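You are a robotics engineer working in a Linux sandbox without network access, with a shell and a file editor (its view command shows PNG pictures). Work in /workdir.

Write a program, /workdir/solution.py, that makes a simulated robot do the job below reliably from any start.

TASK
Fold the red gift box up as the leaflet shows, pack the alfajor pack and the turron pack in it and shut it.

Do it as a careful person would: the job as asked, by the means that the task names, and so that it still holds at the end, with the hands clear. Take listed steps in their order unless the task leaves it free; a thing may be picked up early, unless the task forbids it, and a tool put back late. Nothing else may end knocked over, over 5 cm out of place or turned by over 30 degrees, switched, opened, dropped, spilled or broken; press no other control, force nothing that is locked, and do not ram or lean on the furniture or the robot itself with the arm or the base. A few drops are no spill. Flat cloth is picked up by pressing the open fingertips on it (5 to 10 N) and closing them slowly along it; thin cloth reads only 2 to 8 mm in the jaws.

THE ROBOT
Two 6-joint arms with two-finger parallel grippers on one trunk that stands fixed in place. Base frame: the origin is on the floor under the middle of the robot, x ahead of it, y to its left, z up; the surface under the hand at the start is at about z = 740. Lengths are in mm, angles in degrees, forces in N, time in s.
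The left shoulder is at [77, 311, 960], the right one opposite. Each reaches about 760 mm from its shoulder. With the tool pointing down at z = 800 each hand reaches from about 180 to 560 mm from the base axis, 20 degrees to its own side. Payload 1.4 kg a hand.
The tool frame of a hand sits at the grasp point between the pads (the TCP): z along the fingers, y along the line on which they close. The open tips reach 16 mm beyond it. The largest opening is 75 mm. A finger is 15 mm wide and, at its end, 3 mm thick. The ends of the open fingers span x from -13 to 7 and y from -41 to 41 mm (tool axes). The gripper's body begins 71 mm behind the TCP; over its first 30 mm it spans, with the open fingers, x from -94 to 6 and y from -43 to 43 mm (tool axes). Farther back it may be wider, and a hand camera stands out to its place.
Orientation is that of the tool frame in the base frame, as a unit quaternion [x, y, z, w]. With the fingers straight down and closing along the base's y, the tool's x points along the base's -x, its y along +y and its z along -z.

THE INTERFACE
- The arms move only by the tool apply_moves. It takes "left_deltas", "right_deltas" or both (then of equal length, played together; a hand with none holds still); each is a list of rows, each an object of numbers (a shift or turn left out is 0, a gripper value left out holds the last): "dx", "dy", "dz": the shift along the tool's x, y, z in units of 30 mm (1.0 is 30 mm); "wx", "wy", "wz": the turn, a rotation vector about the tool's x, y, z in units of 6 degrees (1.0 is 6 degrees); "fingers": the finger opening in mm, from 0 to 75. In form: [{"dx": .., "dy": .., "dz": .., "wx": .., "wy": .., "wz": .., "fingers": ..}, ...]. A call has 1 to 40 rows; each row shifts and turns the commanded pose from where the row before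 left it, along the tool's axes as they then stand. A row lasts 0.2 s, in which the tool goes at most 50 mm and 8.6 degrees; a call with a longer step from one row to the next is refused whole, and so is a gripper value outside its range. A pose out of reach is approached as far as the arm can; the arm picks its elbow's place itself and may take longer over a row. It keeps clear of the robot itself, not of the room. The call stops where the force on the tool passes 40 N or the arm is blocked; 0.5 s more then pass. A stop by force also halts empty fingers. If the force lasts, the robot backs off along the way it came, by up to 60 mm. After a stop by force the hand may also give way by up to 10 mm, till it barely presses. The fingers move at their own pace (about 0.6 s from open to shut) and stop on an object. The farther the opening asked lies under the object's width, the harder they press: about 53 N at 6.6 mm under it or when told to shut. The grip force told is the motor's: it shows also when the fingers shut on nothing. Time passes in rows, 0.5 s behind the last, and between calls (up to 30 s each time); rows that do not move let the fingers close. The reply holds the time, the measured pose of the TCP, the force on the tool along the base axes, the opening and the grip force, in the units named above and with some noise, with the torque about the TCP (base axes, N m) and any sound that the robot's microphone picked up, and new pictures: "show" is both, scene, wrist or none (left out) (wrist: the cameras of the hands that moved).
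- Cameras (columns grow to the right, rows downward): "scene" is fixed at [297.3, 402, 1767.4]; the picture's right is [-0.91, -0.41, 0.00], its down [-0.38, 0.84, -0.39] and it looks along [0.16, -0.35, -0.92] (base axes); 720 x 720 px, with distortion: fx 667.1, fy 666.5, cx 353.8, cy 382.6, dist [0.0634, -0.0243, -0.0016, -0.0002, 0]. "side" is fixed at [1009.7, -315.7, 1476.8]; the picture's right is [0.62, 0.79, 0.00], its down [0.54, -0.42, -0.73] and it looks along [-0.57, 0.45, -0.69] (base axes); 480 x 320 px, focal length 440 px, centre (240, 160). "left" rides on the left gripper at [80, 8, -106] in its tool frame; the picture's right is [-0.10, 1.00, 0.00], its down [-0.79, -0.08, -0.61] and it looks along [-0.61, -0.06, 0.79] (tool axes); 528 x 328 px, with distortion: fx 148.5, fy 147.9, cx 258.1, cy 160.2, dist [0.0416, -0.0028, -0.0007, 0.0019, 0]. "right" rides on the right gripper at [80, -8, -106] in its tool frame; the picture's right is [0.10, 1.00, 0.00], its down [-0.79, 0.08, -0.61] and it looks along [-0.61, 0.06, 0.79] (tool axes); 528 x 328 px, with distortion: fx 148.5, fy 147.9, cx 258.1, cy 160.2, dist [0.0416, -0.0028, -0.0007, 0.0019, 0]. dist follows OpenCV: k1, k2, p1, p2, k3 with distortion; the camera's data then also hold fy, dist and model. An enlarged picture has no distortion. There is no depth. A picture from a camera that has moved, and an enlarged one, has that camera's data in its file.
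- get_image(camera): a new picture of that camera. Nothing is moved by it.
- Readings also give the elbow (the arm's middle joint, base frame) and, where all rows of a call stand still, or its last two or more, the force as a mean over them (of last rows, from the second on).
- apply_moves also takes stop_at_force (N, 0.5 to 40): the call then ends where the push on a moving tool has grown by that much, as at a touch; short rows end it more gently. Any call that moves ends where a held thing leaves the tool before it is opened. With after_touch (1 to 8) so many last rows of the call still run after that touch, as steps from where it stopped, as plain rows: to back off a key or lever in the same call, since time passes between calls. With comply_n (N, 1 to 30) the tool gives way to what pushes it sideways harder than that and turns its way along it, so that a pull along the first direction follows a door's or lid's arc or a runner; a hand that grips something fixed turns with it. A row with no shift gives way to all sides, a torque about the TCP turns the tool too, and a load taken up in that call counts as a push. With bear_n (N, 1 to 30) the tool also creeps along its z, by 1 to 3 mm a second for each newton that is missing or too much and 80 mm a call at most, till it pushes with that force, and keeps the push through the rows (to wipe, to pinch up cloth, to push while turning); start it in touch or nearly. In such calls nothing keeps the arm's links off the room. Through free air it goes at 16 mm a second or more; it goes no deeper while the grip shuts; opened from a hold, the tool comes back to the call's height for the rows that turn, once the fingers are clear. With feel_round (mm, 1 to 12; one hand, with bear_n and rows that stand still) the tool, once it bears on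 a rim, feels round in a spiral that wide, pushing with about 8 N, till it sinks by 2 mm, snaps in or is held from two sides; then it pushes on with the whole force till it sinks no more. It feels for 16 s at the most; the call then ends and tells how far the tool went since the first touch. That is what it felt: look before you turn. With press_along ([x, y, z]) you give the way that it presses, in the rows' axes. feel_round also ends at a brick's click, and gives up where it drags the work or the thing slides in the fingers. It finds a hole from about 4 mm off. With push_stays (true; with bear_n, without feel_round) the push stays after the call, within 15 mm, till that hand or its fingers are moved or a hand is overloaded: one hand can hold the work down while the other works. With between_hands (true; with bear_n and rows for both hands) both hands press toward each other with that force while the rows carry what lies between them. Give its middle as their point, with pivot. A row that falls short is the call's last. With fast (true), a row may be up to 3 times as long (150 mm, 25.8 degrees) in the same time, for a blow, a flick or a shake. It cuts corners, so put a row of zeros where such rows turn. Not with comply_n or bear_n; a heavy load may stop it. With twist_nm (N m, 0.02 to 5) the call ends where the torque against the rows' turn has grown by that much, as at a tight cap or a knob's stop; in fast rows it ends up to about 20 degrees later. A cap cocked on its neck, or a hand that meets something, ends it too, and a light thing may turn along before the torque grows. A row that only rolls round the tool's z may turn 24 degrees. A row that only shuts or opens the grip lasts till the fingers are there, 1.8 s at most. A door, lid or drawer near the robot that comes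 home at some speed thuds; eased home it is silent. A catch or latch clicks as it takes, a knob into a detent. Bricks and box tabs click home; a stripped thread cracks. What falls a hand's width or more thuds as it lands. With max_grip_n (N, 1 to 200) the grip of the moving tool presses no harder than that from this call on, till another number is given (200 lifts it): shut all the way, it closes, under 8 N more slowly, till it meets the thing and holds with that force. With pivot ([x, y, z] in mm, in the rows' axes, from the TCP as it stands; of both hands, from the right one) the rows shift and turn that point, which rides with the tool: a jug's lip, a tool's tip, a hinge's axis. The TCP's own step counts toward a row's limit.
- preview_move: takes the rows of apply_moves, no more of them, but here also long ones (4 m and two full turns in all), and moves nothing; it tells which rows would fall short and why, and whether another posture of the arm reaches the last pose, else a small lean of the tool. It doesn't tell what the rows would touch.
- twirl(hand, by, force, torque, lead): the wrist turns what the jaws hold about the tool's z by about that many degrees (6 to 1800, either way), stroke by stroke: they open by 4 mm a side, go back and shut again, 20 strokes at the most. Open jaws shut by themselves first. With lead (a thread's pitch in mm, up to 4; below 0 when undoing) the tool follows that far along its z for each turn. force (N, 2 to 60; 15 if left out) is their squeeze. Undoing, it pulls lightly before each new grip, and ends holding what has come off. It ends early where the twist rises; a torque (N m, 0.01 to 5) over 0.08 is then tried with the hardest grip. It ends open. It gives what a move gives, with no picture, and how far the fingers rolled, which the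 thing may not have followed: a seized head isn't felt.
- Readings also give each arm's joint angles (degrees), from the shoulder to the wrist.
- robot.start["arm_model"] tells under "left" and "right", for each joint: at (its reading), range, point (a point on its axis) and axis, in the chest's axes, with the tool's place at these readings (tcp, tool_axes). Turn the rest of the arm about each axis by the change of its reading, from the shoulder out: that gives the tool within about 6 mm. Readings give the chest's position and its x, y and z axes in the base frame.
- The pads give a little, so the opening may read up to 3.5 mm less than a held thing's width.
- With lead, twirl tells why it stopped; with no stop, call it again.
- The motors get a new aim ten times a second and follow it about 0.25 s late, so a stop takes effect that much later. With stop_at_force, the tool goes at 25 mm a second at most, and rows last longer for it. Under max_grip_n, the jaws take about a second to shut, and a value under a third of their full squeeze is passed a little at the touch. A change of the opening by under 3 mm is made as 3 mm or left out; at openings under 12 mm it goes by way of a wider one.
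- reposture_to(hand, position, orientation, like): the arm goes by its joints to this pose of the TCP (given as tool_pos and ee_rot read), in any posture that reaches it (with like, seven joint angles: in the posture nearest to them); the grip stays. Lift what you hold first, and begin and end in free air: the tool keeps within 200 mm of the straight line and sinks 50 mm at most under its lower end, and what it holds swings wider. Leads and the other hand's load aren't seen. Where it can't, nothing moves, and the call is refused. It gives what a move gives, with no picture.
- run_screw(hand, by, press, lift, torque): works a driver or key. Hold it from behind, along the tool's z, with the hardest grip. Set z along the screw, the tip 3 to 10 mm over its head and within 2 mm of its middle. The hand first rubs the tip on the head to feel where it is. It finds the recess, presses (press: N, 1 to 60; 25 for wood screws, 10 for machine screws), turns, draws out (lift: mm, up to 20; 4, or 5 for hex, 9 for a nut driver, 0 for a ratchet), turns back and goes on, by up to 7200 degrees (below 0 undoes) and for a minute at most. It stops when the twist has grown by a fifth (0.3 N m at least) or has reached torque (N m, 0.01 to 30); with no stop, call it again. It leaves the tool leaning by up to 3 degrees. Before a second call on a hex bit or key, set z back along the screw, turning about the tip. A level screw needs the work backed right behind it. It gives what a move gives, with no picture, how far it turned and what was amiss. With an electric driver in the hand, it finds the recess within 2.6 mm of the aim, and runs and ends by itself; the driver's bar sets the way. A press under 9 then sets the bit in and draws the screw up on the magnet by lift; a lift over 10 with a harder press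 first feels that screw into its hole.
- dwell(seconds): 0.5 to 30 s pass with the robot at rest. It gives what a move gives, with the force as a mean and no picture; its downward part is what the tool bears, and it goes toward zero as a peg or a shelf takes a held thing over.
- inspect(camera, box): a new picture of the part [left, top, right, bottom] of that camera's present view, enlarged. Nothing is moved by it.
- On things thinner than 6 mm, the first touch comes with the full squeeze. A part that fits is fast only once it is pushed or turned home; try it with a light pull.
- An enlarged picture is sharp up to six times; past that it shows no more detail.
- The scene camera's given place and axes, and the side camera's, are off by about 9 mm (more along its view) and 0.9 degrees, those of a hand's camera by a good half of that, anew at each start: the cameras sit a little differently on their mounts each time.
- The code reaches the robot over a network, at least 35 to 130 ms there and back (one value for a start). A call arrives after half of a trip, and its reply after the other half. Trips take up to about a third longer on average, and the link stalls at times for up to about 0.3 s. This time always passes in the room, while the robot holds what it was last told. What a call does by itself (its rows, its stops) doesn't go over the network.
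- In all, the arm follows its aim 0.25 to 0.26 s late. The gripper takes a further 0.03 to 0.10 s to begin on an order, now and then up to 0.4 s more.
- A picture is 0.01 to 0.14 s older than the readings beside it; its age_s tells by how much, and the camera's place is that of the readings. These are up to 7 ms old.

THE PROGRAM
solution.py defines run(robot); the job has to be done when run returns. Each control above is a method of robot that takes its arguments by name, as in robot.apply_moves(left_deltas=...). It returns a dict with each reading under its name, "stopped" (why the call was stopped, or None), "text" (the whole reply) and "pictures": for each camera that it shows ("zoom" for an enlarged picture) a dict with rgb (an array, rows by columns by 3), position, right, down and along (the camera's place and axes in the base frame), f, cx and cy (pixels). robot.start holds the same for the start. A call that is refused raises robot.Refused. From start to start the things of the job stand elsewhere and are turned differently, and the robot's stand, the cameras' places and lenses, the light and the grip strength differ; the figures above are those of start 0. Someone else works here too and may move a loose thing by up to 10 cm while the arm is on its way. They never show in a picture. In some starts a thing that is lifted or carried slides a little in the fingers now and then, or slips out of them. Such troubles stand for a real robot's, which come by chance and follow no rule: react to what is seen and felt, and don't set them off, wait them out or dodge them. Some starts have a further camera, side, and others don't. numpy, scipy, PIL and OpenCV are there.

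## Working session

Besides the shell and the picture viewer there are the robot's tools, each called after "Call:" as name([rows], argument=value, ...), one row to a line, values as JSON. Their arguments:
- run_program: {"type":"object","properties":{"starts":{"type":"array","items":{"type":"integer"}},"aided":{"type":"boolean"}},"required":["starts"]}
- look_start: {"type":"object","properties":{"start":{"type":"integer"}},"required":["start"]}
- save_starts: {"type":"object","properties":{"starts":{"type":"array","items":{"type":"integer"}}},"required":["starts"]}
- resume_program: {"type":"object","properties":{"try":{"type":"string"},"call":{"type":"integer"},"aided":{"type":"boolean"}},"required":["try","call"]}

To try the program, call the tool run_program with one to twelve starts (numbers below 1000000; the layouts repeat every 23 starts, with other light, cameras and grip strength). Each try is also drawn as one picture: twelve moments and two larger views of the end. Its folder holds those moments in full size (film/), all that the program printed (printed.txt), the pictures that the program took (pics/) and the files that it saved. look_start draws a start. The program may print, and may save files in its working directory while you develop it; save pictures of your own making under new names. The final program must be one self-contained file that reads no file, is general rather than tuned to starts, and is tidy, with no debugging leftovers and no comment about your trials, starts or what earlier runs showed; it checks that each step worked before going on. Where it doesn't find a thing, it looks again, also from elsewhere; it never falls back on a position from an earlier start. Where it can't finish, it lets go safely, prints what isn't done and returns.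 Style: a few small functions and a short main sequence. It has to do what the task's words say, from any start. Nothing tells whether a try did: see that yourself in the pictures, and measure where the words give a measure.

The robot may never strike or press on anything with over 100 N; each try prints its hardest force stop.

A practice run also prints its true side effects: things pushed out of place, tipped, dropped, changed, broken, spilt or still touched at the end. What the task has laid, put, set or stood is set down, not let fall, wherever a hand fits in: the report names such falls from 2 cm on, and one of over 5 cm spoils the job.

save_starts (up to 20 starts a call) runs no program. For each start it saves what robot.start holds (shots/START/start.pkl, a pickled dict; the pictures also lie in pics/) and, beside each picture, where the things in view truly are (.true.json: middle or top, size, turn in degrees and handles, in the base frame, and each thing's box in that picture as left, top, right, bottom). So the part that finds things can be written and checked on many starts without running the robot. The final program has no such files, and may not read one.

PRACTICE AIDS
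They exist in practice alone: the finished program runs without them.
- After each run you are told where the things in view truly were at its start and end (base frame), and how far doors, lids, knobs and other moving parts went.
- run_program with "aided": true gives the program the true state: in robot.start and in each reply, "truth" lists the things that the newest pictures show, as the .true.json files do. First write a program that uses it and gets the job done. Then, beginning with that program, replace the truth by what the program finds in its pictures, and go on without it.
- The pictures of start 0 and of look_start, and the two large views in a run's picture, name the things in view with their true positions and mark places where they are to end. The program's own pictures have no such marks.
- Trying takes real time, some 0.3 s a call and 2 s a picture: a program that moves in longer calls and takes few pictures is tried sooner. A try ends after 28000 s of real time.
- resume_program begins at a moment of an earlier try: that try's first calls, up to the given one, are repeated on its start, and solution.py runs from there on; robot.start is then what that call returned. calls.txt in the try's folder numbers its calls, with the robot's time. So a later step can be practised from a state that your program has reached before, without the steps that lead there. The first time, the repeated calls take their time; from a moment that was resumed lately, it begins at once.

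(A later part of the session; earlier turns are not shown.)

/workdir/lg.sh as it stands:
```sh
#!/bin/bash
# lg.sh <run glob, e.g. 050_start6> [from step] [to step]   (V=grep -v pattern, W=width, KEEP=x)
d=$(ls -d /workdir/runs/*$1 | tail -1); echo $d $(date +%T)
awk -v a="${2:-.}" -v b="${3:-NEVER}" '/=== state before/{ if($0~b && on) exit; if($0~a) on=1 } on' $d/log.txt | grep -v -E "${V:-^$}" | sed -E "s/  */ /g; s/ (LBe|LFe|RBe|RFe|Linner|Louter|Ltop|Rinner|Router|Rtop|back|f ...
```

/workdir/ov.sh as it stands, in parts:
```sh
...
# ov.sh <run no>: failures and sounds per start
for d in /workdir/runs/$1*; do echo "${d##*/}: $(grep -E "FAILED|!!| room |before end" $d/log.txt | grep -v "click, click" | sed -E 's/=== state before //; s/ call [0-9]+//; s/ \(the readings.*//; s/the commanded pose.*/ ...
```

```bash
cd /workdir && ./lg.sh 053_start1 survey | grep -v -E "^\[([4-9]|[12][0-9]|3[0-4]) " | head -60
```

```text
/workdir/runs/053_start1 02:57:33
[0 0s] === state before survey call 0
[2 2s] L tip [230.2 484.1 959.1] off [-0.3 1.3 -0.9] F [-0.4 0.5 -0.2] w 75.1
[2 2s] R tip [230.9 -483.5 960.5] off [0.4 -0.6 0.5] F [-0.7 -0.6 0.4] w 75.1
[3 2s] box [388. 116.] 144 room 192.0 676.0 -171.86278689531318
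[3 2s] === state before learn_arms call 3
[35 43s] scene fit [388. 116.] 144.0 [282, 282] {}
[35 43s] calibrated right [-0.8 0.8 -0.2 -1.3 -0.6 0.9 -1.1 6. -5.5 -0.3 -1.2 -0.4 2.1 3.3 -5. 0.2 0.5 0.4] [186, 180, 210, 191, 162, 205, 152]
[35 43s] === state before loosen_front call 35
[36 43s] scene fit [388. 116.] 144.0 [281, 282] {}
[36 43s] stroke 23 of 26 [array([[116., 90., 0.]]), array([[-196., 0., 0.]])]
[37 55s] L tip [241.7 112.2 769.4] off [0.4 0.8 1.4] F [0.4 0.9 0.7] w 0.0
[37 55s] R tip [544.3 -0.6 773.1] off [-2.3 -1.4 1.9] F [-2.3 -1.1 0.6] w 0.0
[38 55s] scene fit [388. 116.] 144.0 [153, 153] {}
[39 57s] L tip [241. 112.4 744.3] off [-0.3 1.1 1.3] F [-0.5 0.3 0.5] w 0.0
[39 57s] R tip [544.6 -0.1 746.5] off [-1.9 -0.9 0.3] F [-1. -0.8 0.3] w 0.0
[40 57s] L tip [240.8 112.5 743.9] off [-0.5 1.1 0.9] F [-0.1 0.6 0.5] w 0.0
[40 57s] R tip [543.6 -0.6 743.9] off [-3. -1.4 -2.3] F [-0.8 0.3 3.1] w 0.0
[41 58s] L tip [241. 112. 743.] off [-0.3 0.7 0. ] F [0.1 -0.7 -0.2] w 0.0
[41 58s] R tip [544.3 0. 747.1] off [-2.3 -0.8 0.9] F [-1.2 -0.8 9.7] w 0.0
[42 59s] L tip [241. 112.4 742.9] off [-0.3 1. -0.1] F [0.6 0.4 0.2] w 0.0
[42 59s] R tip [544.1 -0.5 745.8] off [-2.4 -1.3 -0.4] F [-2.6 -1.5 12.2] w 0.0
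[42 59s] drop [np.float64(0.8), np.float64(-1.7)]
[43 65s] L tip [485.4 225.6 741.1] off [10.3 -4. -2.3] F [0.3 -0.3 0.1] w 0.0
[43 65s] R tip [321.2 53.3 750. ] off [78.2 50.7 7. ] F [18.6 4. 3. ] w 0.0
[44 68s] L tip [484.2 227.3 832.3] off [-1.1 1.6 1.2] F [1.8 0.3 -0.6] w 0.0
[44 68s] R tip [313.3 48.2 834.9] off [-1.3 -2. -1.5] F [1.8 -0.2 -1.2] w 0.0
[45 68s] truth ([262.0, 219.0, 742.0], 158.0, 0) Lwing=5
[45 68s] scene fit [405.8 102. ] 28.1 [10, 20] {}
[45 68s] FAILED loosen_front the box is not to be seen
[46 69s] L tip [482.5 228.1 834.6] off [-1. 0.9 2.4] F [-0.7 0.2 -0.2] w 15.1
[46 69s] R tip [311.7 46.6 833.5] off [-1.1 -1.8 -1.4] F [0. 0.3 -0.4] w 15.1
[47 71s] L tip [475.9 228.8 894.6] off [-1.1 -0.5 0.2] F [-0.1 0. -1.2] w 15.1
[48 73s] L tip [230. 484.4 962.4] off [-0.5 1.6 2.4] F [0.5 0. 1.1] w 15.1
[49 74s] R tip [291.4 37.4 886.5] off [-2.8 0.5 -3.7] F [-0.2 -0.4 -1.2] w 15.1
[50 76s] R tip [230.3 -479.5 962.3] off [-0.2 3.3 2.3] F [0.4 -0.1 -0.5] w 15.1
[51 76s] scene fit [401.4 100.2] 27.4 [8, 20] {}
[52 76s] scene fit [401.1 99.1] 26.7 [7, 17] {}
[52 76s] stroke 5 of 5 [array([[45., 267., 0.]]), array([[-116., -90., 0.]])]
[53 80s] L tip [318.6 359.2 772.1] off [-2.8 1.2 4.1] F [0.1 0.8 0.6] w 0.0
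[53 80s] R tip [334.8 -36.1 770.5] off [-3. -2.7 2.5] F [-0.1 -0.4 0.5] w 0.0
[54 80s] truth ([262.0, 219.0, 742.0], 158.0, 0) Lwing=5
[54 80s] scene fit [399.4 92.7] 27.3 [5, 19] {}
[54 80s] FAILED loosen_front the box is not to be seen
[55 82s] L tip [314.2 359.8 774.6] off [-4.3 0.8 2.6] F [0.1 -0.3 -0.8] w 15.1
[55 82s] R tip [333.2 -37.5 770.7] off [-1.7 -1.6 0.3] F [1.4 0.5 -0.4] w 15.1
[56 84s] L tip [311.4 359.6 836.5] off [-3.1 0.2 1.9] F [-0.2 0.2 -0.5] w 15.1
[57 85s] L tip [228.6 482.7 963.8] off [-1.9 -0.2 3.8] F [-0.4 0.4 0.4] w 15.1
[58 86s] R tip [332.9 -38.6 831.5] off [-0.1 -1.2 0.8] F [0.9 0.1 0.4] w 15.1
[59 89s] R tip [231.4 -479. 963. ] off [0.9 3.9 3. ] F [-0.7 0.3 0.7] w 15.1
[60 89s] scene fit [388.3 82.5] 24.4 [7, 17] {}
[61 89s] scene fit [377.9 67.5] 22.3 [13, 19] {}
[61 89s] stroke 5 of 5 [array([[45., 267., 0.]]), array([[-116., -90., 0.]])]
[62 93s] L tip [317.7 334.3 773.7] off [-0.6 2.7 5.7] F [0.6 0.2 0.9] w 0.0
[62 93s] R tip [305.8 -60.8 766.4] off [1.1 -1. -1.6] F [-1.3 -0.6 0.6] w 0.0
[63 93s] truth ([262.0, 219.0, 742.0], 158.0, 0) Lwing=5
[63 93s] scene fit [372.5 57.4] 20.2 [14, 16] {}
[63 93s] FAILED loosen_front the box is not to be seen
[64 95s] L tip [314.5 335.4 777.6] off [-2.9 1.2 4. ] F [-1.2 -0.3 0.2] w 15.1
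[64 95s] R tip [307. -61.7 765.8] off [0.7 -1.2 -0.6] F [0.9 -1.8 -0.7] w 15.1
```

View /workdir/runs/053_start1/film.png

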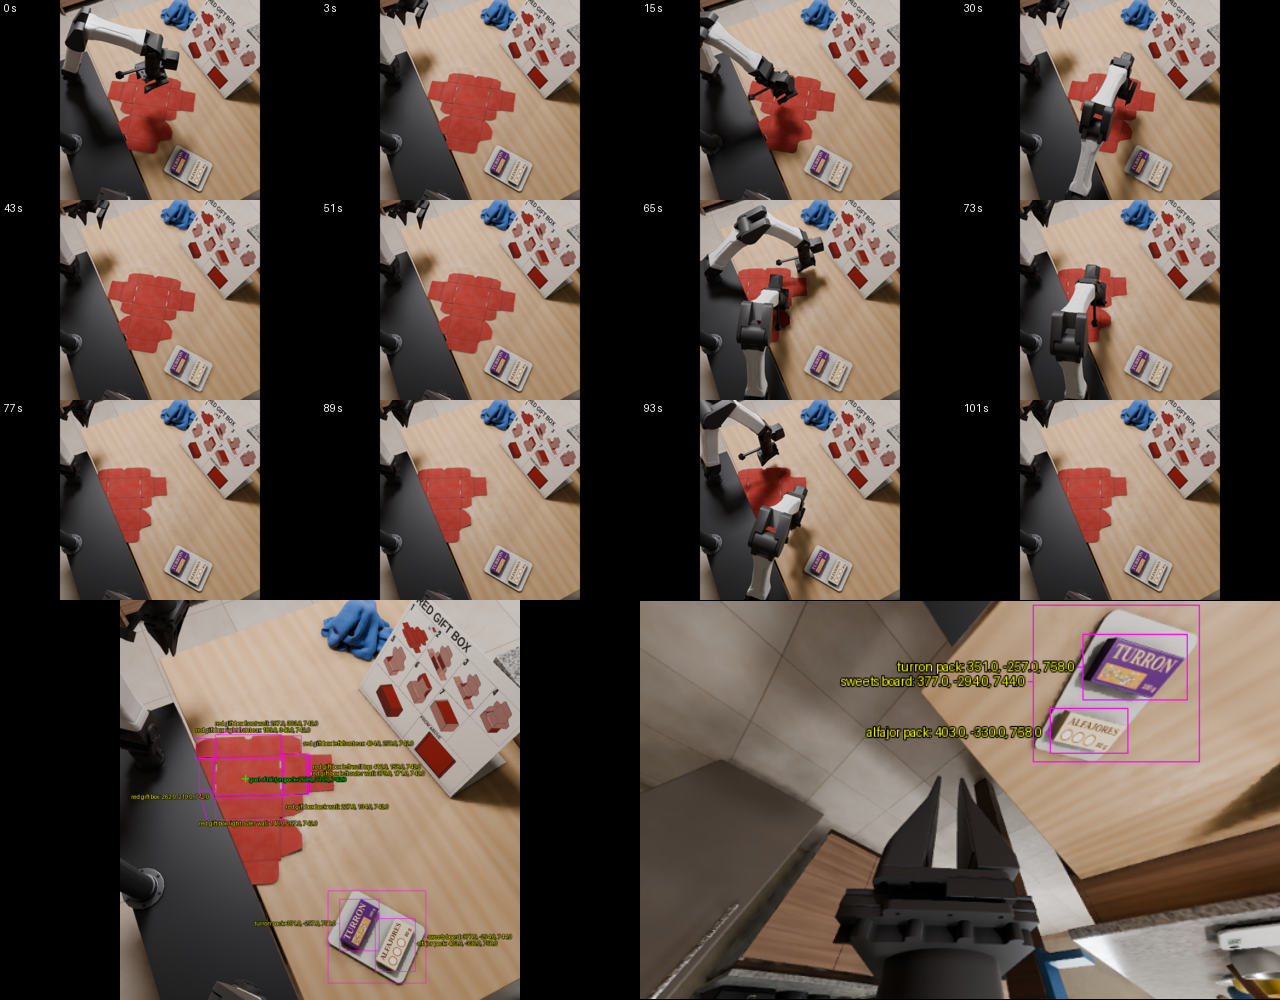

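```bash
cd /workdir && ./lg.sh 053_start4 close_right_side close_left_side | sed -E 's/ \(the readings.*//' | cut -c1-170 | head -120
```

```text
/workdir/runs/053_start4 02:58:25
[185 309s] === state before close_right_side call 185
[186 309s] truth ([435.0, 217.0, 742.0], -80.0, 0) back=64 front=74 LBe=74 LFe=77 RBe=76 RFe=72
[186 309s] scene fit [434.4 213.5] -79.5 [173, 171] {'back': 92}
[187 314s] L tip [409.6 252.7 836.8] off [-1.6 4.1 0.5] F [-0.6 1.2 -0.2] w 20.0
[188 318s] L tip [445. 257.1 809.6] off [4.1 2.9 6. ] F [1.7 3.7 16.1] w 19.0
[189 318s] truth ([441.0, 217.0, 741.0], -81.0, 0) back=73 front=75 LBe=72 LFe=76 RBe=76 RFe=72
[190 319s] L tip [441.8 257.3 830.6] off [-0.8 0.7 0. ] F [0.6 1.5 -1.2] w 20.0
[191 322s] L tip [392. 323.7 909.1] off [-1.7 0.8 -0.9] F [0.2 -0.3 0.6] w 20.0
[192 324s] L tip [347.6 249.5 824.7] off [0.6 -0. 7.3] F [0. 0.1 0.9] w 54.1
[193 324s] truth ([440.0, 217.0, 741.0], -81.0, 0) back=73 front=75 LBe=72 LFe=76 RBe=76 RFe=72
[193 324s] scene fit [440.8 212.9] -80.4 [163, 165] {'back': 74}
[194 324s] truth ([440.0, 217.0, 741.0], -81.0, 0) back=73 front=75 LBe=72 LFe=76 RBe=76 RFe=72
[194 324s] hand fit [439.9 209.7] -79.6 119 {'back': 75}
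[195 327s] L tip [368.7 222. 775.1] off [-0.9 0.8 3.6] F [0. -0.5 0.8] w 2.2
[196 332s] L tip [381.2 137.3 859.4] off [0.6 1.4 2.2] F [0.3 -0.4 0.1] w 2.2
[197 332s] truth ([448.0, 170.0, 822.0], -80.0, 59) back=72 front=75 LBe=72 LFe=76 RBe=77 RFe=78 Router=58
[199 340s] L tip [305.6 242.7 830. ] off [1.5 -0.7 1.6] F [1.3 0.3 0.3] w 30.2
[200 340s] truth ([438.0, 215.0, 741.0], -80.0, 0) back=72 front=75 LBe=72 LFe=76 RBe=75 RFe=72 Router=29
[200 340s] scene fit [438.5 211.3] -79.0 [253, 255] {'back': 74, 'right outer': 29}
[201 344s] R tip [482.2 -24.7 789.5] off [5.3 2.3 -1.9] F [-0.5 -0.2 0.4] w 0.0
[201 344s] L tip [426. 280.2 822.2] off [0.4 3.1 1. ] F [-0.2 -1. 0. ] w 0.0
[202 344s] truth ([438.0, 215.0, 741.0], -80.0, 0) back=72 front=75 LBe=72 LFe=76 Router=29
[202 344s] scene fit [438.2 211.3] -79.0 [136, 136] {'back': 117}
[203 344s] truth ([438.0, 215.0, 741.0], -80.0, 0) back=72 front=75 LBe=72 LFe=76 Router=29
[203 344s] hand fit [436.2 214. ] -78.8 5 {'back': 115}
[204 347s] R tip [465.7 21.4 775.2] off [-0.6 0.4 0. ] F [-0.7 -0.4 0.9] w 0.0
[205 349s] L tip [431.1 234.8 747.3] off [-1.2 1.2 0.8] F [-0.5 0.5 0.8] w 0.0
[206 350s] L tip [430.3 235.4 745.9] off [-2. 1.8 -0.6] F [-0.9 0. 5.4] w 0.0
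[207 351s] L tip [430.6 236.1 746. ] off [-1.7 2.5 -0.5] F [-1.2 0.6 12.8] w 0.0
[208 352s] L tip [431.3 236.3 746.9] off [-1. 2.7 0.4] F [-0.5 3.2 16.8] w 0.0
[208 352s] drop [np.float64(-2.4)]
[209 359s] R tip [476. 146.8 808.5] off [1.7 1.7 2.1] F [-0.9 -2.2 3.8] w 47.2
[210 359s] truth ([438.0, 215.0, 741.0], -80.0, 0) back=71 front=71 LBe=72 LFe=76 RBe=112 RFe=111 Rinner=24 Router=96 Rtop=52
[211 360s] L tip [420.8 286.7 822.8] off [-1.2 1.2 -2.5] F [-0.6 -0.5 -0.5] w 0.0
[212 364s] L tip [408.3 250.5 836.7] off [-4.3 1.6 0.3] F [0.6 -0.2 -0.4] w 20.0
[213 367s] L tip [430.2 254. 808.8] off [0.8 1.7 5.3] F [0.2 2.9 15. ] w 19.8
[214 367s] truth ([438.0, 215.0, 741.0], -80.0, 0) back=70 LBe=72 LFe=76 RBe=99 Rinner=31 Rtop=56
[215 371s] L tip [429.5 250.7 808.2] off [-12.7 -4.1 4.7] F [-4.2 -1. 12.8] w 20.3
[216 371s] truth ([438.0, 215.0, 741.0], -79.0, 0) back=70 LBe=72 LFe=83 RBe=99 Rinner=31 Rtop=56
[217 376s] R tip [497.1 149.9 795.1] off [21.8 9.4 33.6] F [-5. -5.8 17.2] w 34.2
[218 376s] truth ([444.0, 219.0, 741.0], -77.0, 0) back=70 LBe=72 LFe=86 Rinner=104 Rtop=25
[219 378s] R tip [498.8 146.4 795.3] off [21.6 15.8 35.3] F [-3.9 -5.6 13.9] w 28.0
[220 378s] truth ([444.0, 219.0, 741.0], -77.0, 0) back=70 LBe=72 LFe=86 Rinner=111 Rtop=22
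[221 380s] R tip [498.5 147.8 796.4] off [21.3 17.3 36.4] F [-4.6 -3.5 14.3] w 30.6
[222 381s] R tip [500. 148.4 796.4] off [22.8 17.9 41.4] F [-5.4 -4.4 17.2] w 31.4
[223 382s] R tip [500.1 148.7 795.3] off [22.9 18.2 40.3] F [-5.8 -3.2 18.9] w 31.7
[224 384s] R tip [500.7 148.7 792.8] off [23.5 18.2 37.8] F [-4.2 -3.3 18.1] w 32.8
[225 386s] R tip [502.3 149.9 791.4] off [25.1 19.4 36.4] F [-1.7 -2.4 20.5] w 34.7
[226 387s] R tip [501.3 149.1 787.9] off [24.1 18.6 32.9] F [-1.8 -2.2 20.7] w 35.0
[227 388s] R tip [501. 150.4 785.9] off [23.8 19.9 30.9] F [-0.9 -0.7 21. ] w 36.3
[228 390s] R tip [500.7 152.7 782.2] off [23.5 22.1 27.2] F [0.5 0.3 22.2] w 39.2
[229 391s] R tip [498.9 153.6 777.5] off [21.7 23. 22.5] F [1.2 -0.6 21.9] w 41.0
[230 393s] R tip [498.3 157. 776.8] off [21.1 26.4 21.8] F [6.2 4.6 23.2] w 44.5
[231 394s] R tip [496.9 154. 770.8] off [19.7 23.5 15.8] F [6.2 3.3 22.2] w 44.2
[232 395s] R tip [496.7 155.4 771. ] off [19.6 24.8 16. ] F [7.1 6.8 25. ] w 43.8
[233 396s] R tip [497.3 156.3 772.9] off [20.1 25.7 17.9] F [8.2 8.4 29.6] w 43.8
[234 397s] R tip [497.9 156.3 774. ] off [20.8 25.8 19. ] F [11.3 8.6 32.6] w 43.5
[235 399s] !! stopped in row 1 (right hand): the held thing left the tool; the commanded pose is now the measured one
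[235 399s] R tip [507.1 160.8 781.4] off [29.9 30.2 21.4] F [-0.8 -3.7 3.1] w 31.7
[236 402s] R tip [486.9 135.1 773.2] off [9.7 4.5 13.2] F [-0.1 -1.8 3.9] w 9.9
[237 402s] truth ([434.0, 218.0, 742.0], -80.0, 0) back=76 front=84 LBe=66 LFe=77 Rinner=124 Rtop=52
[238 404s] R tip [487.8 141.2 778.8] off [10.6 10.6 18.8] F [0.7 1.2 7.5] w 25.6
[239 405s] R tip [488.1 142. 778.4] off [10.9 11.4 23.4] F [-3.4 -0.8 11.5] w 28.2
[240 406s] R tip [488.6 141.4 775.9] off [11.4 10.8 20.9] F [-1.7 -0.1 11.2] w 27.8
[241 407s] R tip [488.2 140.5 770.8] off [11. 9.9 15.8] F [-1.4 -0.3 11.8] w 28.0
[242 408s] R tip [489.3 141.8 770.8] off [12.1 11.3 15.8] F [1.8 2.2 14.8] w 28.6
[243 409s] R tip [488. 141.9 769.6] off [10.8 11.4 14.6] F [1.3 3.4 17.3] w 28.2
[244 410s] R tip [487.5 141.7 768.9] off [10.3 11.2 13.9] F [1.9 5.2 19.1] w 27.8
[245 412s] R tip [488.2 138.8 768.6] off [11. 8.3 13.6] F [1.3 0.9 24.7] w 23.7
[246 413s] R tip [487.3 137.3 765.3] off [10.1 6.7 10.3] F [3.7 3.6 23.8] w 21.0
[247 414s] R tip [486.1 138.2 763.2] off [8.9 7.6 8.2] F [3.8 4.9 26.8] w 20.3
[248 416s] R tip [484.9 134.8 760.7] off [7.7 4.2 5.7] F [2.1 -0.9 30.1] w 16.2
[249 417s] R tip [485.7 136.6 762.7] off [8.5 6. 7.7] F [2.2 1.9 35.2] w 15.5
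[250 420s] R tip [473.8 126.1 832.7] off [-3.4 -4.5 -7.3] F [0.1 -1. -0.6] w 29.8
[251 420s] truth ([428.0, 192.0, 777.0], -83.0, 16) back=82 front=82 LBe=66 LFe=74 Louter=8 Rinner=104 Rtop=46
[251 420s] FAILED close_right_side the tabs did not click home
[252 422s] L tip [431.2 248.3 812.2] off [-0.8 -0.8 -0.5] F [-0.3 -0.6 1.2] w 35.0
[252 422s] R tip [471. 123. 828.9] off [-2.8 -3.6 -4.3] F [-1.2 -0.8 0.4] w 44.6
[253 423s] L tip [417.8 292.7 847.9] off [-0.8 -1.9 -0.2] F [-0.6 0.1 0.3] w 35.0
[254 425s] L tip [36.2 541.1 966.7] off [-2.1 -7.9 6.7] F [0. 0.8 0.9] w 35.0
[255 426s] R tip [426.3 116. 867.8] off [-2.4 -1.1 -3.4] F [2.3 2.1 -0.9] w 44.6
[256 429s] R tip [232.5 -481.5 977. ] off [2. 1.3 17. ] F [0.1 -0.3 0.2] w 44.6
[257 429s] scene fit [431.8 199.9] -81.5 [188, 188] {'back': 79}
[258 429s] scene fit [431.5 199.9] -81.7 [185, 187] {'back': 79}
[259 436s] L tip [408.8 238.4 833.4] off [-0.8 2.4 -3. ] F [-0.5 -0.2 0.6] w 20.0
[260 440s] L tip [443.7 241.9 808.3] off [4.1 1.6 4.7] F [0. 2.6 15.5] w 19.8
[261 440s] truth ([433.0, 204.0, 742.0], -83.0, 0) front=79 LBe=63 LFe=74 RFe=78 Rinner=70
[262 441s] L tip [440.5 240.9 828.2] off [-1.3 -0.9 -1.4] F [-0.2 -0.2 -0.7] w 20.0
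[263 444s] L tip [395. 310.7 907.4] off [0. -0.1 -2.6] F [0.8 0.8 -0.1] w 20.0
[264 446s] L tip [350.4 252.9 810.7] off [-1.6 1.1 0.4] F [0. 0.4 0.4] w 54.1
[265 446s] truth ([433.0, 204.0, 741.0], -83.0, 0) back=78 front=78 LBe=63 LFe=74 RFe=77 Rinner=70 Router=50
[265 446s] scene fit [434.6 199.6] -81.7 [173, 173] {'back': 80}
[266 446s] truth ([433.0, 204.0, 741.0], -83.0, 0) back=78 front=78 LBe=63 LFe=74 RFe=77 Rinner=70 Router=50
[266 446s] hand fit [430.9 201.2] -81.5 91 {'back': 79}
[267 449s] L tip [363.2 217.3 770.1] off [-0.5 1.9 -1.9] F [-0.3 0.4 0.8] w 2.2
[268 453s] L tip [381.6 139.5 856.3] off [-1.7 3.6 -1.3] F [-1.3 2.5 1. ] w 2.2
[269 453s] truth ([447.0, 157.0, 814.0], -81.0, 51) back=73 front=81 LBe=63 LFe=74 RBe=75 RFe=80 Rinner=69 Router=51
[271 462s] L tip [311.2 261.1 816.5] off [0.3 2. -2.8] F [1.2 0.3 0. ] w 30.2
[272 462s] truth ([438.0, 205.0, 741.0], -80.0, 0) back=71 front=78 LBe=63 LFe=74 RFe=77 Rinner=69 Router=49
[272 462s] scene fit [438.9 200.8] -79.4 [181, 182] {'back': 73, 'right outer': 103}
[273 466s] R tip [473.2 -42.3 791.6] off [-2.3 -4.5 0.2] F [-0.4 0.5 1.5] w 0.0
[273 466s] L tip [426.9 266.7 821.2] off [0.4 0. -0. ] F [0.2 0.8 1.3] w 0.0
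[274 466s] truth ([438.0, 205.0, 741.0], -80.0, 0) back=71 front=78 LBe=63 LFe=74 Rinner=69 Router=49 Rtop=34
[274 466s] scene fit [438.4 200.5] -79.5 [84, 101] {'back': 123}
[275 466s] truth ([438.0, 205.0, 741.0], -80.0, 0) back=71 front=78 LBe=63 LFe=74 Rinner=69 Router=49 Rtop=34
[275 466s] hand fit [441.1 200.3] -79.5 4 {'back': 124}
[276 468s] R tip [464.6 1.9 773.2] off [-4.4 -5. -1.9] F [-1.2 -0.5 0.9] w 0.0
[277 471s] L tip [437. 221.8 746.7] off [-0.4 1.9 0.2] F [-0.4 1.2 1.7] w 0.0
[278 472s] L tip [437.8 222.4 746.8] off [0.4 2.4 0.3] F [-1.2 2.6 12.4] w 0.0
[279 472s] L tip [437.5 222.5 746.2] off [0.1 2.5 -0.3] F [-2.3 3.3 17.5] w 0.0
[280 473s] L tip [438. 222.7 746.9] off [0.6 2.8 0.4] F [-1.9 3.6 22.4] w 0.0
[280 473s] drop [np.float64(-2.0)]
[281 481s] R tip [468.4 129.8 798.5] off [-10.1 -1.1 -8. ] F [-1.1 -0.4 3.2] w 48.5
[282 481s] truth ([438.0, 205.0, 741.0], -80.0, 0) back=74 front=73 LBe=63 LFe=74 RBe=119 Rinner=77 Rtop=27
[283 483s] L tip [426.9 275.2 821.5] off [-0.8 3.3 -3.8] F [-0.1 0.1 0.3] w 0.0
[284 486s] L tip [418.8 239.2 833.3] off [0.9 3.8 -3.1] F [0.5 -0.5 -0.3] w 20.0
[285 489s] L tip [440. 242.3 805.7] off [5.2 3.7 2.2] F [-0.2 4.5 17.5] w 19.0
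[286 489s] truth ([439.0, 205.0, 741.0], -80.0, 0) back=74 LBe=62 LFe=74 RBe=114 Rinner=77 Rtop=28
[287 494s] L tip [440.7 240.4 806.9] off [-6.9 -0.6 3.3] F [-6.6 4.4 18. ] w 19.2
```

```bash
cd /workdir && wc -l src/*.py && cat src/a_geo.py && cat src/c_arm.py
```

```text
  133 src/a_geo.py
  239 src/b_vis.py
  205 src/c_arm.py
  214 src/d_job.py
  414 src/e_fold.py
   87 src/f_pack.py
  135 src/g_lid.py
   58 src/z_main.py
 1485 total
"""Fold the red gift box as its leaflet shows, pack the alfajor and the turron in it and shut it."""
import re
from contextlib import suppress
from itertools import product, zip_longest
from typing import NamedTuple

import cv2
import numpy as np
from scipy.ndimage import map_coordinates
from scipy.optimize import least_squares
from scipy.signal import fftconvolve
from scipy.spatial import cKDTree
from scipy.spatial.transform import Rotation

TABLE = 740.0
CARD = 3.0
X, Y, Z = np.eye(3)


class Failed(Exception):
    """A step did not work and the job cannot go on."""


# ---------------------------------------------------------------- poses (4 x 4 matrices, mm and degrees)

def sin(degrees):
    return np.sin(np.radians(degrees))


def cos(degrees):
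    return np.cos(np.radians(degrees))


def unit(v):
    return np.asarray(v, float) / np.linalg.norm(v)


def pose(shift=(0, 0, 0), turn=(0, 0, 0)):
    T = np.eye(4)
    T[:3, :3] = cv2.Rodrigues(np.radians(np.asarray(turn, float)))[0]
    T[:3, 3] = shift
    return T


def about(point, turn):
    """A turn round an axis through the point."""
    return pose(point, turn) @ pose(-np.asarray(point, float))


def on_table(x, y, yaw):
    return pose((x, y, TABLE), yaw * Z)


def place(T, points):
    return np.asarray(points, float) @ T[:3, :3].T + T[:3, 3]


def step(A, B):
    """Shift and turn from A to B, in A's axes."""
    D = inv(A) @ B
    return D[:3, 3], Rotation.from_matrix(D[:3, :3]).as_rotvec(degrees=True)


def yaw_of(T):
    return np.degrees(np.arctan2(T[1, 0], T[0, 0]))


def is_near(A, B, slack):
    """Whether two poses are within so many millimetres, and a quarter as many degrees, of each other."""
    return (np.linalg.norm(step(A, B), axis=1) < (slack, slack / 4)).all()


def wrap(angle):
    return (angle + 180) % 360 - 180


def first_good(options, merit, enough):
    """The first option with enough merit, else the one with the most."""
    best = (-np.inf, None)
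    for option in options:
        best = max(best, (merit(option), option), key=lambda rated: rated[0])
        if best[0] >= enough:
            break
    return best[1]


inv = np.linalg.inv


# ---------------------------------------------------------------- the box
# Box axes: origin under the middle of the floor, x along its length, y toward the lid, z up.
# A panel is (parent, point on its crease, way it points when flat, outline on the flat blank).

def mirrored(half):
    return half + [(-x, y) for x, y in reversed(half)]


def make_panels():
    wall = [(90.8, 59), (90.8, 124)]
    ear = [(90, 62.7), (144.7, 62.7), (144.7, 105.8), (120.3, 119.7), (90, 121.8)]
    wing = [(82, 125.8), (96, 130.5), (109.4, 138.2), (123.5, 153.6), (137.4, 176), (137.4, 212), (82, 231.3)]
    panels = {
        "floor": (None, (0, 0), Y, mirrored([(93.2, -59), (93.2, 59)])),
        "front": ("floor", (0, -59), -Y, mirrored([(x, -y) for x, y in wall] + [(10.6, -124), (7.5, -116.5), (1, -113.5)])),
        "back": ("floor", (0, 59), Y, mirrored(wall)),
        "lid": ("back", (0, 124.2), Y, mirrored([(82.4, 124.2), (82.4, 238.8)])),
        "flap": ("lid", (0, 239), Y, mirrored([(77.1, 239), (77.1, 275), (74.3, 286), (66.5, 293.8), (54.5, 296.4)])),
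    }
    for name, s in (("left", -1), ("right", 1)):
        for part, parent, crease, outline in (
                ("front ear", "front", 90, [(x, -y) for x, y in ear]),
                ("back ear", "back", 90, ear),
                ("outer", "floor", 93.2, [(93.2, -60.3), (158.6, -60.3), (158.6, 60.3), (93.2, 60.3)]),
                ("top", name + " outer", 158.3, [(158.3, -56.4), (165.1, -56.1), (165.1, 56.1), (158.3, 56.4)]),
                ("inner", name + " top", 165.1, [(165.1, -56.1), (228, -53), (228, 53), (165.1, 56.1)]),
                ("wing", "lid", 82, wing)):
            panels[f"{name} {part}"] = (parent, (s * crease, 0), s * X, [(s * x, y) for x, y in outline])
    return panels


PANELS = make_panels()
OUTLINES = {name: np.array([(x, y, CARD / 2) for x, y in panel[3]]) for name, panel in PANELS.items()}
BLANK = np.concatenate(list(OUTLINES.values()))


def fold(box, angles):
    """Where each panel of the flat blank gets to, with the box at this pose and these creases bent."""
    frames = {None: box}
    for name, (parent, crease, way, _) in PANELS.items():
        frames[name] = frames[parent]
        if angles.get(name):
            frames[name] = frames[parent] @ about((*crease, CARD / 2), angles[name] * np.array([way[1], -way[0], 0]))
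    return frames


# ---------------------------------------------------------------- the arms

LINKS = np.array([(20, 0, 0), (0, 0, 264), (-60, 0, 245), (0, 0, 74), (0, 0, 0), (44, 0, 166.3)])
AXES = np.array([Z, Y, Y, Y, X, Z])
LIMITS = np.array([(-148, -88, 30, -88, -88, -118), (148, 118, 175, 88, 88, 118)])
SPRINGS = np.array([235, 265, 235, 18.5, 18.5, 18.5]) * 1e3  # N mm per radian
UNREAD_SPRINGS = np.repeat([1100e3, 250e3], 3)  # the part of that give which the readings do not show
ERROR_SIZES = np.repeat([3, 3, 20, 2, 6, 1], 3)  # of the joints' zeros, the shoulder's pose and the camera's mount
BODY = [*product((-95, -44, 7), (-47, 0, 47), [-60]), *product([101], (-21, 21), (-106, -134))]  # the gripper's outermost points
HAND = BODY + [*product((-74, -14, 45), [0], [-120]), (-44, 0, -166), *product([0], (-30, 0, 30), (16, -20)), *product([-45], (-40, 40), [-30])]
SLOW, STEADY, FAST = 6, 25, 100  # mm a row


class Goal(NamedTuple):
    """A true pose of the tool, the fingers' opening, and the force that the tips are to put on something at this y of the tool."""
    pose: np.ndarray
    fingers: float = None
    force: np.ndarray = np.zeros(3)
    finger: float = 0


def tool(tip, along, bulge, finger=0):
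    """The tool with its tip at a point; finger is the y of that point on the tool, bulge the way its body stands out."""
    z = unit(along)
    y = unit(np.cross(bulge, z))
    T = pose(tip)
    T[:3, :3] = np.c_[np.cross(y, z), y, z]
    return T @ pose((-1, -finger, -16))


def tip_height(T, opening):
    corners = [(x, y * (opening / 2 + 2.5), 16) for x in (-5, 7) for y in (-1, 1)]
    return place(T, corners)[:, 2].min() - TABLE


def resting(T, opening, height):
    """The pose shifted so that the lowest corner of the fingertips is this high above the table."""
    return pose((height - tip_height(T, opening)) * Z) @ T


def raised(T, by):
    return pose(by * Z) @ T


class Arm:
    """An arm's kinematics, with the errors by which its true poses differ from the ones it reads."""

    def __init__(self, name, side):
        self.name, self.side = name, side
        self.shoulder = np.array([60, 300 * side, 960])
        self.errors = np.zeros(18)
        self.drop = 0
        self.command = self.read = self.force = self.opening = None

    def take(self, reading):
        self.read = pose(reading[self.name + "_tool_pos"])
        self.read[:3, :3] = Rotation.from_quat(reading[self.name + "_ee_rot"]).as_matrix()
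        self.force = np.array(reading[self.name + "_contact_force"])
        self.opening = reading[self.name + "_gripper_width"]

    def chain(self, joints):
        """The frames of the six joints and of the tool."""
        frames = [pose(self.shoulder)]
        for angle, axis, link in zip(joints, AXES, LINKS):
            frames.append(frames[-1] @ pose(turn=angle * axis) @ pose(link))
        return frames

    def joints(self, T):
        """The joint angles that give this pose; not numbers if it is out of reach."""
        wrist = place(T, -LINKS[5]) - self.shoulder
        bearing = np.degrees(np.arctan2(wrist[1], wrist[0]))
        pitch, roll, spin = Rotation.from_matrix((pose(turn=-bearing * Z) @ T)[:3, :3]).as_euler("YXZ", degrees=True)
        pitch = (pitch + 30) % 360 - 30
        out, up = np.hypot(*wrist[:2]) - 20 - 74 * sin(pitch), wrist[2] - 74 * cos(pitch)
        upper, fore = np.linalg.norm(LINKS[1:3], axis=1)
        bend = (out ** 2 + up ** 2 - upper ** 2 - fore ** 2) / (2 * upper * fore)
        bend = np.arccos(bend) if abs(bend) < 1 else np.nan
        lift = np.degrees(np.arctan2(out, up) - np.arctan2(fore * np.sin(bend), upper + fore * np.cos(bend)))
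        elbow = np.degrees(bend + np.arctan2(60, 245))
        return np.array([bearing, lift, elbow, pitch - lift - elbow, roll, spin])

    def base(self):
        return pose(self.errors[6:9] - self.drop * Z) @ about(self.shoulder, self.errors[9:12])

    def give(self, joints, force, springs, finger=0):
        """How far the soft joints give to a force on the fingertips."""
        *frames, end = self.chain(joints)
        levers = [np.cross(F[:3, :3] @ axis, place(end, (0, finger, 16)) - F[:3, 3]) for F, axis in zip(frames, AXES)]
        return np.degrees(np.array(levers) @ force / springs)

    def placed(self, joints):
        """The tool's true pose at these readings of the joints."""
        return self.base() @ self.chain(joints + self.errors[:6])[-1]

    def true(self, read=None, force=np.zeros(3)):
        joints = self.joints(self.read if read is None else read)
        return self.placed(joints + self.give(joints, force, UNREAD_SPRINGS))

    def aim(self, goal):
        """The joint angles to ask for, with the lead that the goal's force needs."""
        joints = self.joints(inv(self.base()) @ goal.pose)
        return joints if np.isnan(joints).any() else joints - self.errors[:6] + self.give(joints, goal.force, SPRINGS, goal.finger)

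    def room(self, goal):
        """The degrees that the joints have left, or the millimetres that the hand has, at this goal or the worst of these goals."""
        if not isinstance(goal, Goal):
            return min(map(self.room, goal))
        joints = self.aim(goal)
        clear = place(goal.pose, BODY)[:, 2].min() - TABLE + 4
        return np.nan_to_num(np.min([*joints - LIMITS[0], *LIMITS[1] - joints, clear]), nan=-90)

    def rows(self, goal, count):
        """Rows that take the command to the goal, by the joints."""
        if self.room(goal) < 0:
            raise Failed(f"the {self.name} hand cannot reach {goal.pose[:3, 3].round()}")
        poses = [self.chain(q)[-1] for q in np.linspace(self.joints(self.command), self.aim(goal), count + 1)]
        steps = [step(A, B) for A, B in zip(poses, poses[1:])]
        fingers = {} if goal.fingers is None else {"fingers": float(goal.fingers)}
        return [dict(zip(("dx", "dy", "dz", "wx", "wy", "wz"), np.r_[shift / 30, turn / 6].tolist()), **fingers)
                for shift, turn in steps], poses[-1]

    def row_count(self, goal, pace):
        rows, _ = self.rows(goal, 4)
        sizes = np.linalg.norm(np.array([list(row.values())[:6] for row in rows]).reshape(-1, 2, 3), axis=2) * (30, 6)
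        return max(1, int(np.ceil(4 * (sizes / (pace, np.interp(pace, (SLOW, STEADY, FAST), (4, 7, 20)))).max() - 0.01)))

    def parked(self, eye):
        """A pose at the robot's side, in which the hand does not hide the middle of the table from a camera at eye."""
        def aside(goal):
            rays = place(goal.pose, HAND) - eye
            return np.linalg.norm(eye + rays * (TABLE - eye[2]) / rays[:, 2:] - (430, 130, TABLE), axis=1).min()

        ways = [np.array([cos(bearing), self.side * sin(bearing), 0]) for bearing in (47, 70, 95)]
        return first_good((Goal(tool(self.shoulder + 250 * way, -Z, way)) for way in ways), aside, 280)


class Rig:
    """Both arms and the cameras."""

    def __init__(self, robot):
        self.robot = robot
        self.troubles = Failed, robot.Refused
        self.arms = self.left, self.right = Arm("left", 1), Arm("right", -1)
        self.scene_pose = None
        self.clicks = 0
        self.take(robot.start, rebase=True)

    def take(self, reading, rebase=False):
        self.clicks += reading["text"].count("click")
        for arm in self.arms:
            arm.take(reading)
            if rebase:
                arm.command = arm.read

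    def move(self, paths, pace=STEADY, holding=True, **options):
        """Take the arms through their goals, in step with each other.

        A move that is cut short has failed, unless the hands hold nothing and only let card slip from between the fingers.
        """
        rows, legs_done = {arm: [] for arm in paths}, []
        for done, goals in enumerate(zip_longest(*paths.values())):
            legs = [(arm, goal) for arm, goal in zip(paths, goals) if goal]
            count = max(arm.row_count(goal, pace) for arm, goal in legs)
            legs_done += [done] * count
            for arm, goal in legs:
                more, arm.command = arm.rows(goal, count)
                rows[arm] += more
        total = len(legs_done)
        for first in range(0, total, 40):
            deltas = {arm.name + "_deltas": (rows[arm] + [{"dx": 0}] * total)[first:min(first + 40, total)] for arm in paths}
            reply = self.robot.apply_moves(**deltas, fast=pace > STEADY, **options)
            short = reply["stopped"] or "short by" in reply["text"] and "a pose was out of reach"
            self.take(reply, rebase=short)
            dev.moved(self, paths, reply)  #D
            slipped = re.search(r"row (\d+).*held thing left", short or "")
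            if slipped and not holding:
                done = legs_done[min(total, first + int(slipped[1])) - 1]
                return self.move({arm: path[done:] or path[-1:] for arm, path in paths.items()}, pace, holding, **options)
            if short:
                raise Failed("a move was cut short: " + short)

    def wait(self, seconds):
        self.take(self.robot.dwell(seconds=seconds))

    def picture(self, camera):
        """A view with the pose that the robot states for it."""
        reply = self.robot.get_image(camera=camera)
        dev.saw(reply)  #D
        return View(reply["pictures"][camera])

    def scene_view(self):
        view = self.picture("scene")
        view.pose = self.scene_pose
        return view

    def hand_view(self, arm):
        view = self.picture(arm.name)
        view.pose = camera_pose(arm, arm.read, view.pose)
        return view


def camera_pose(arm, read, stated):
    return arm.true(read) @ inv(read) @ stated @ pose(arm.errors[12:15], arm.errors[15:])
```

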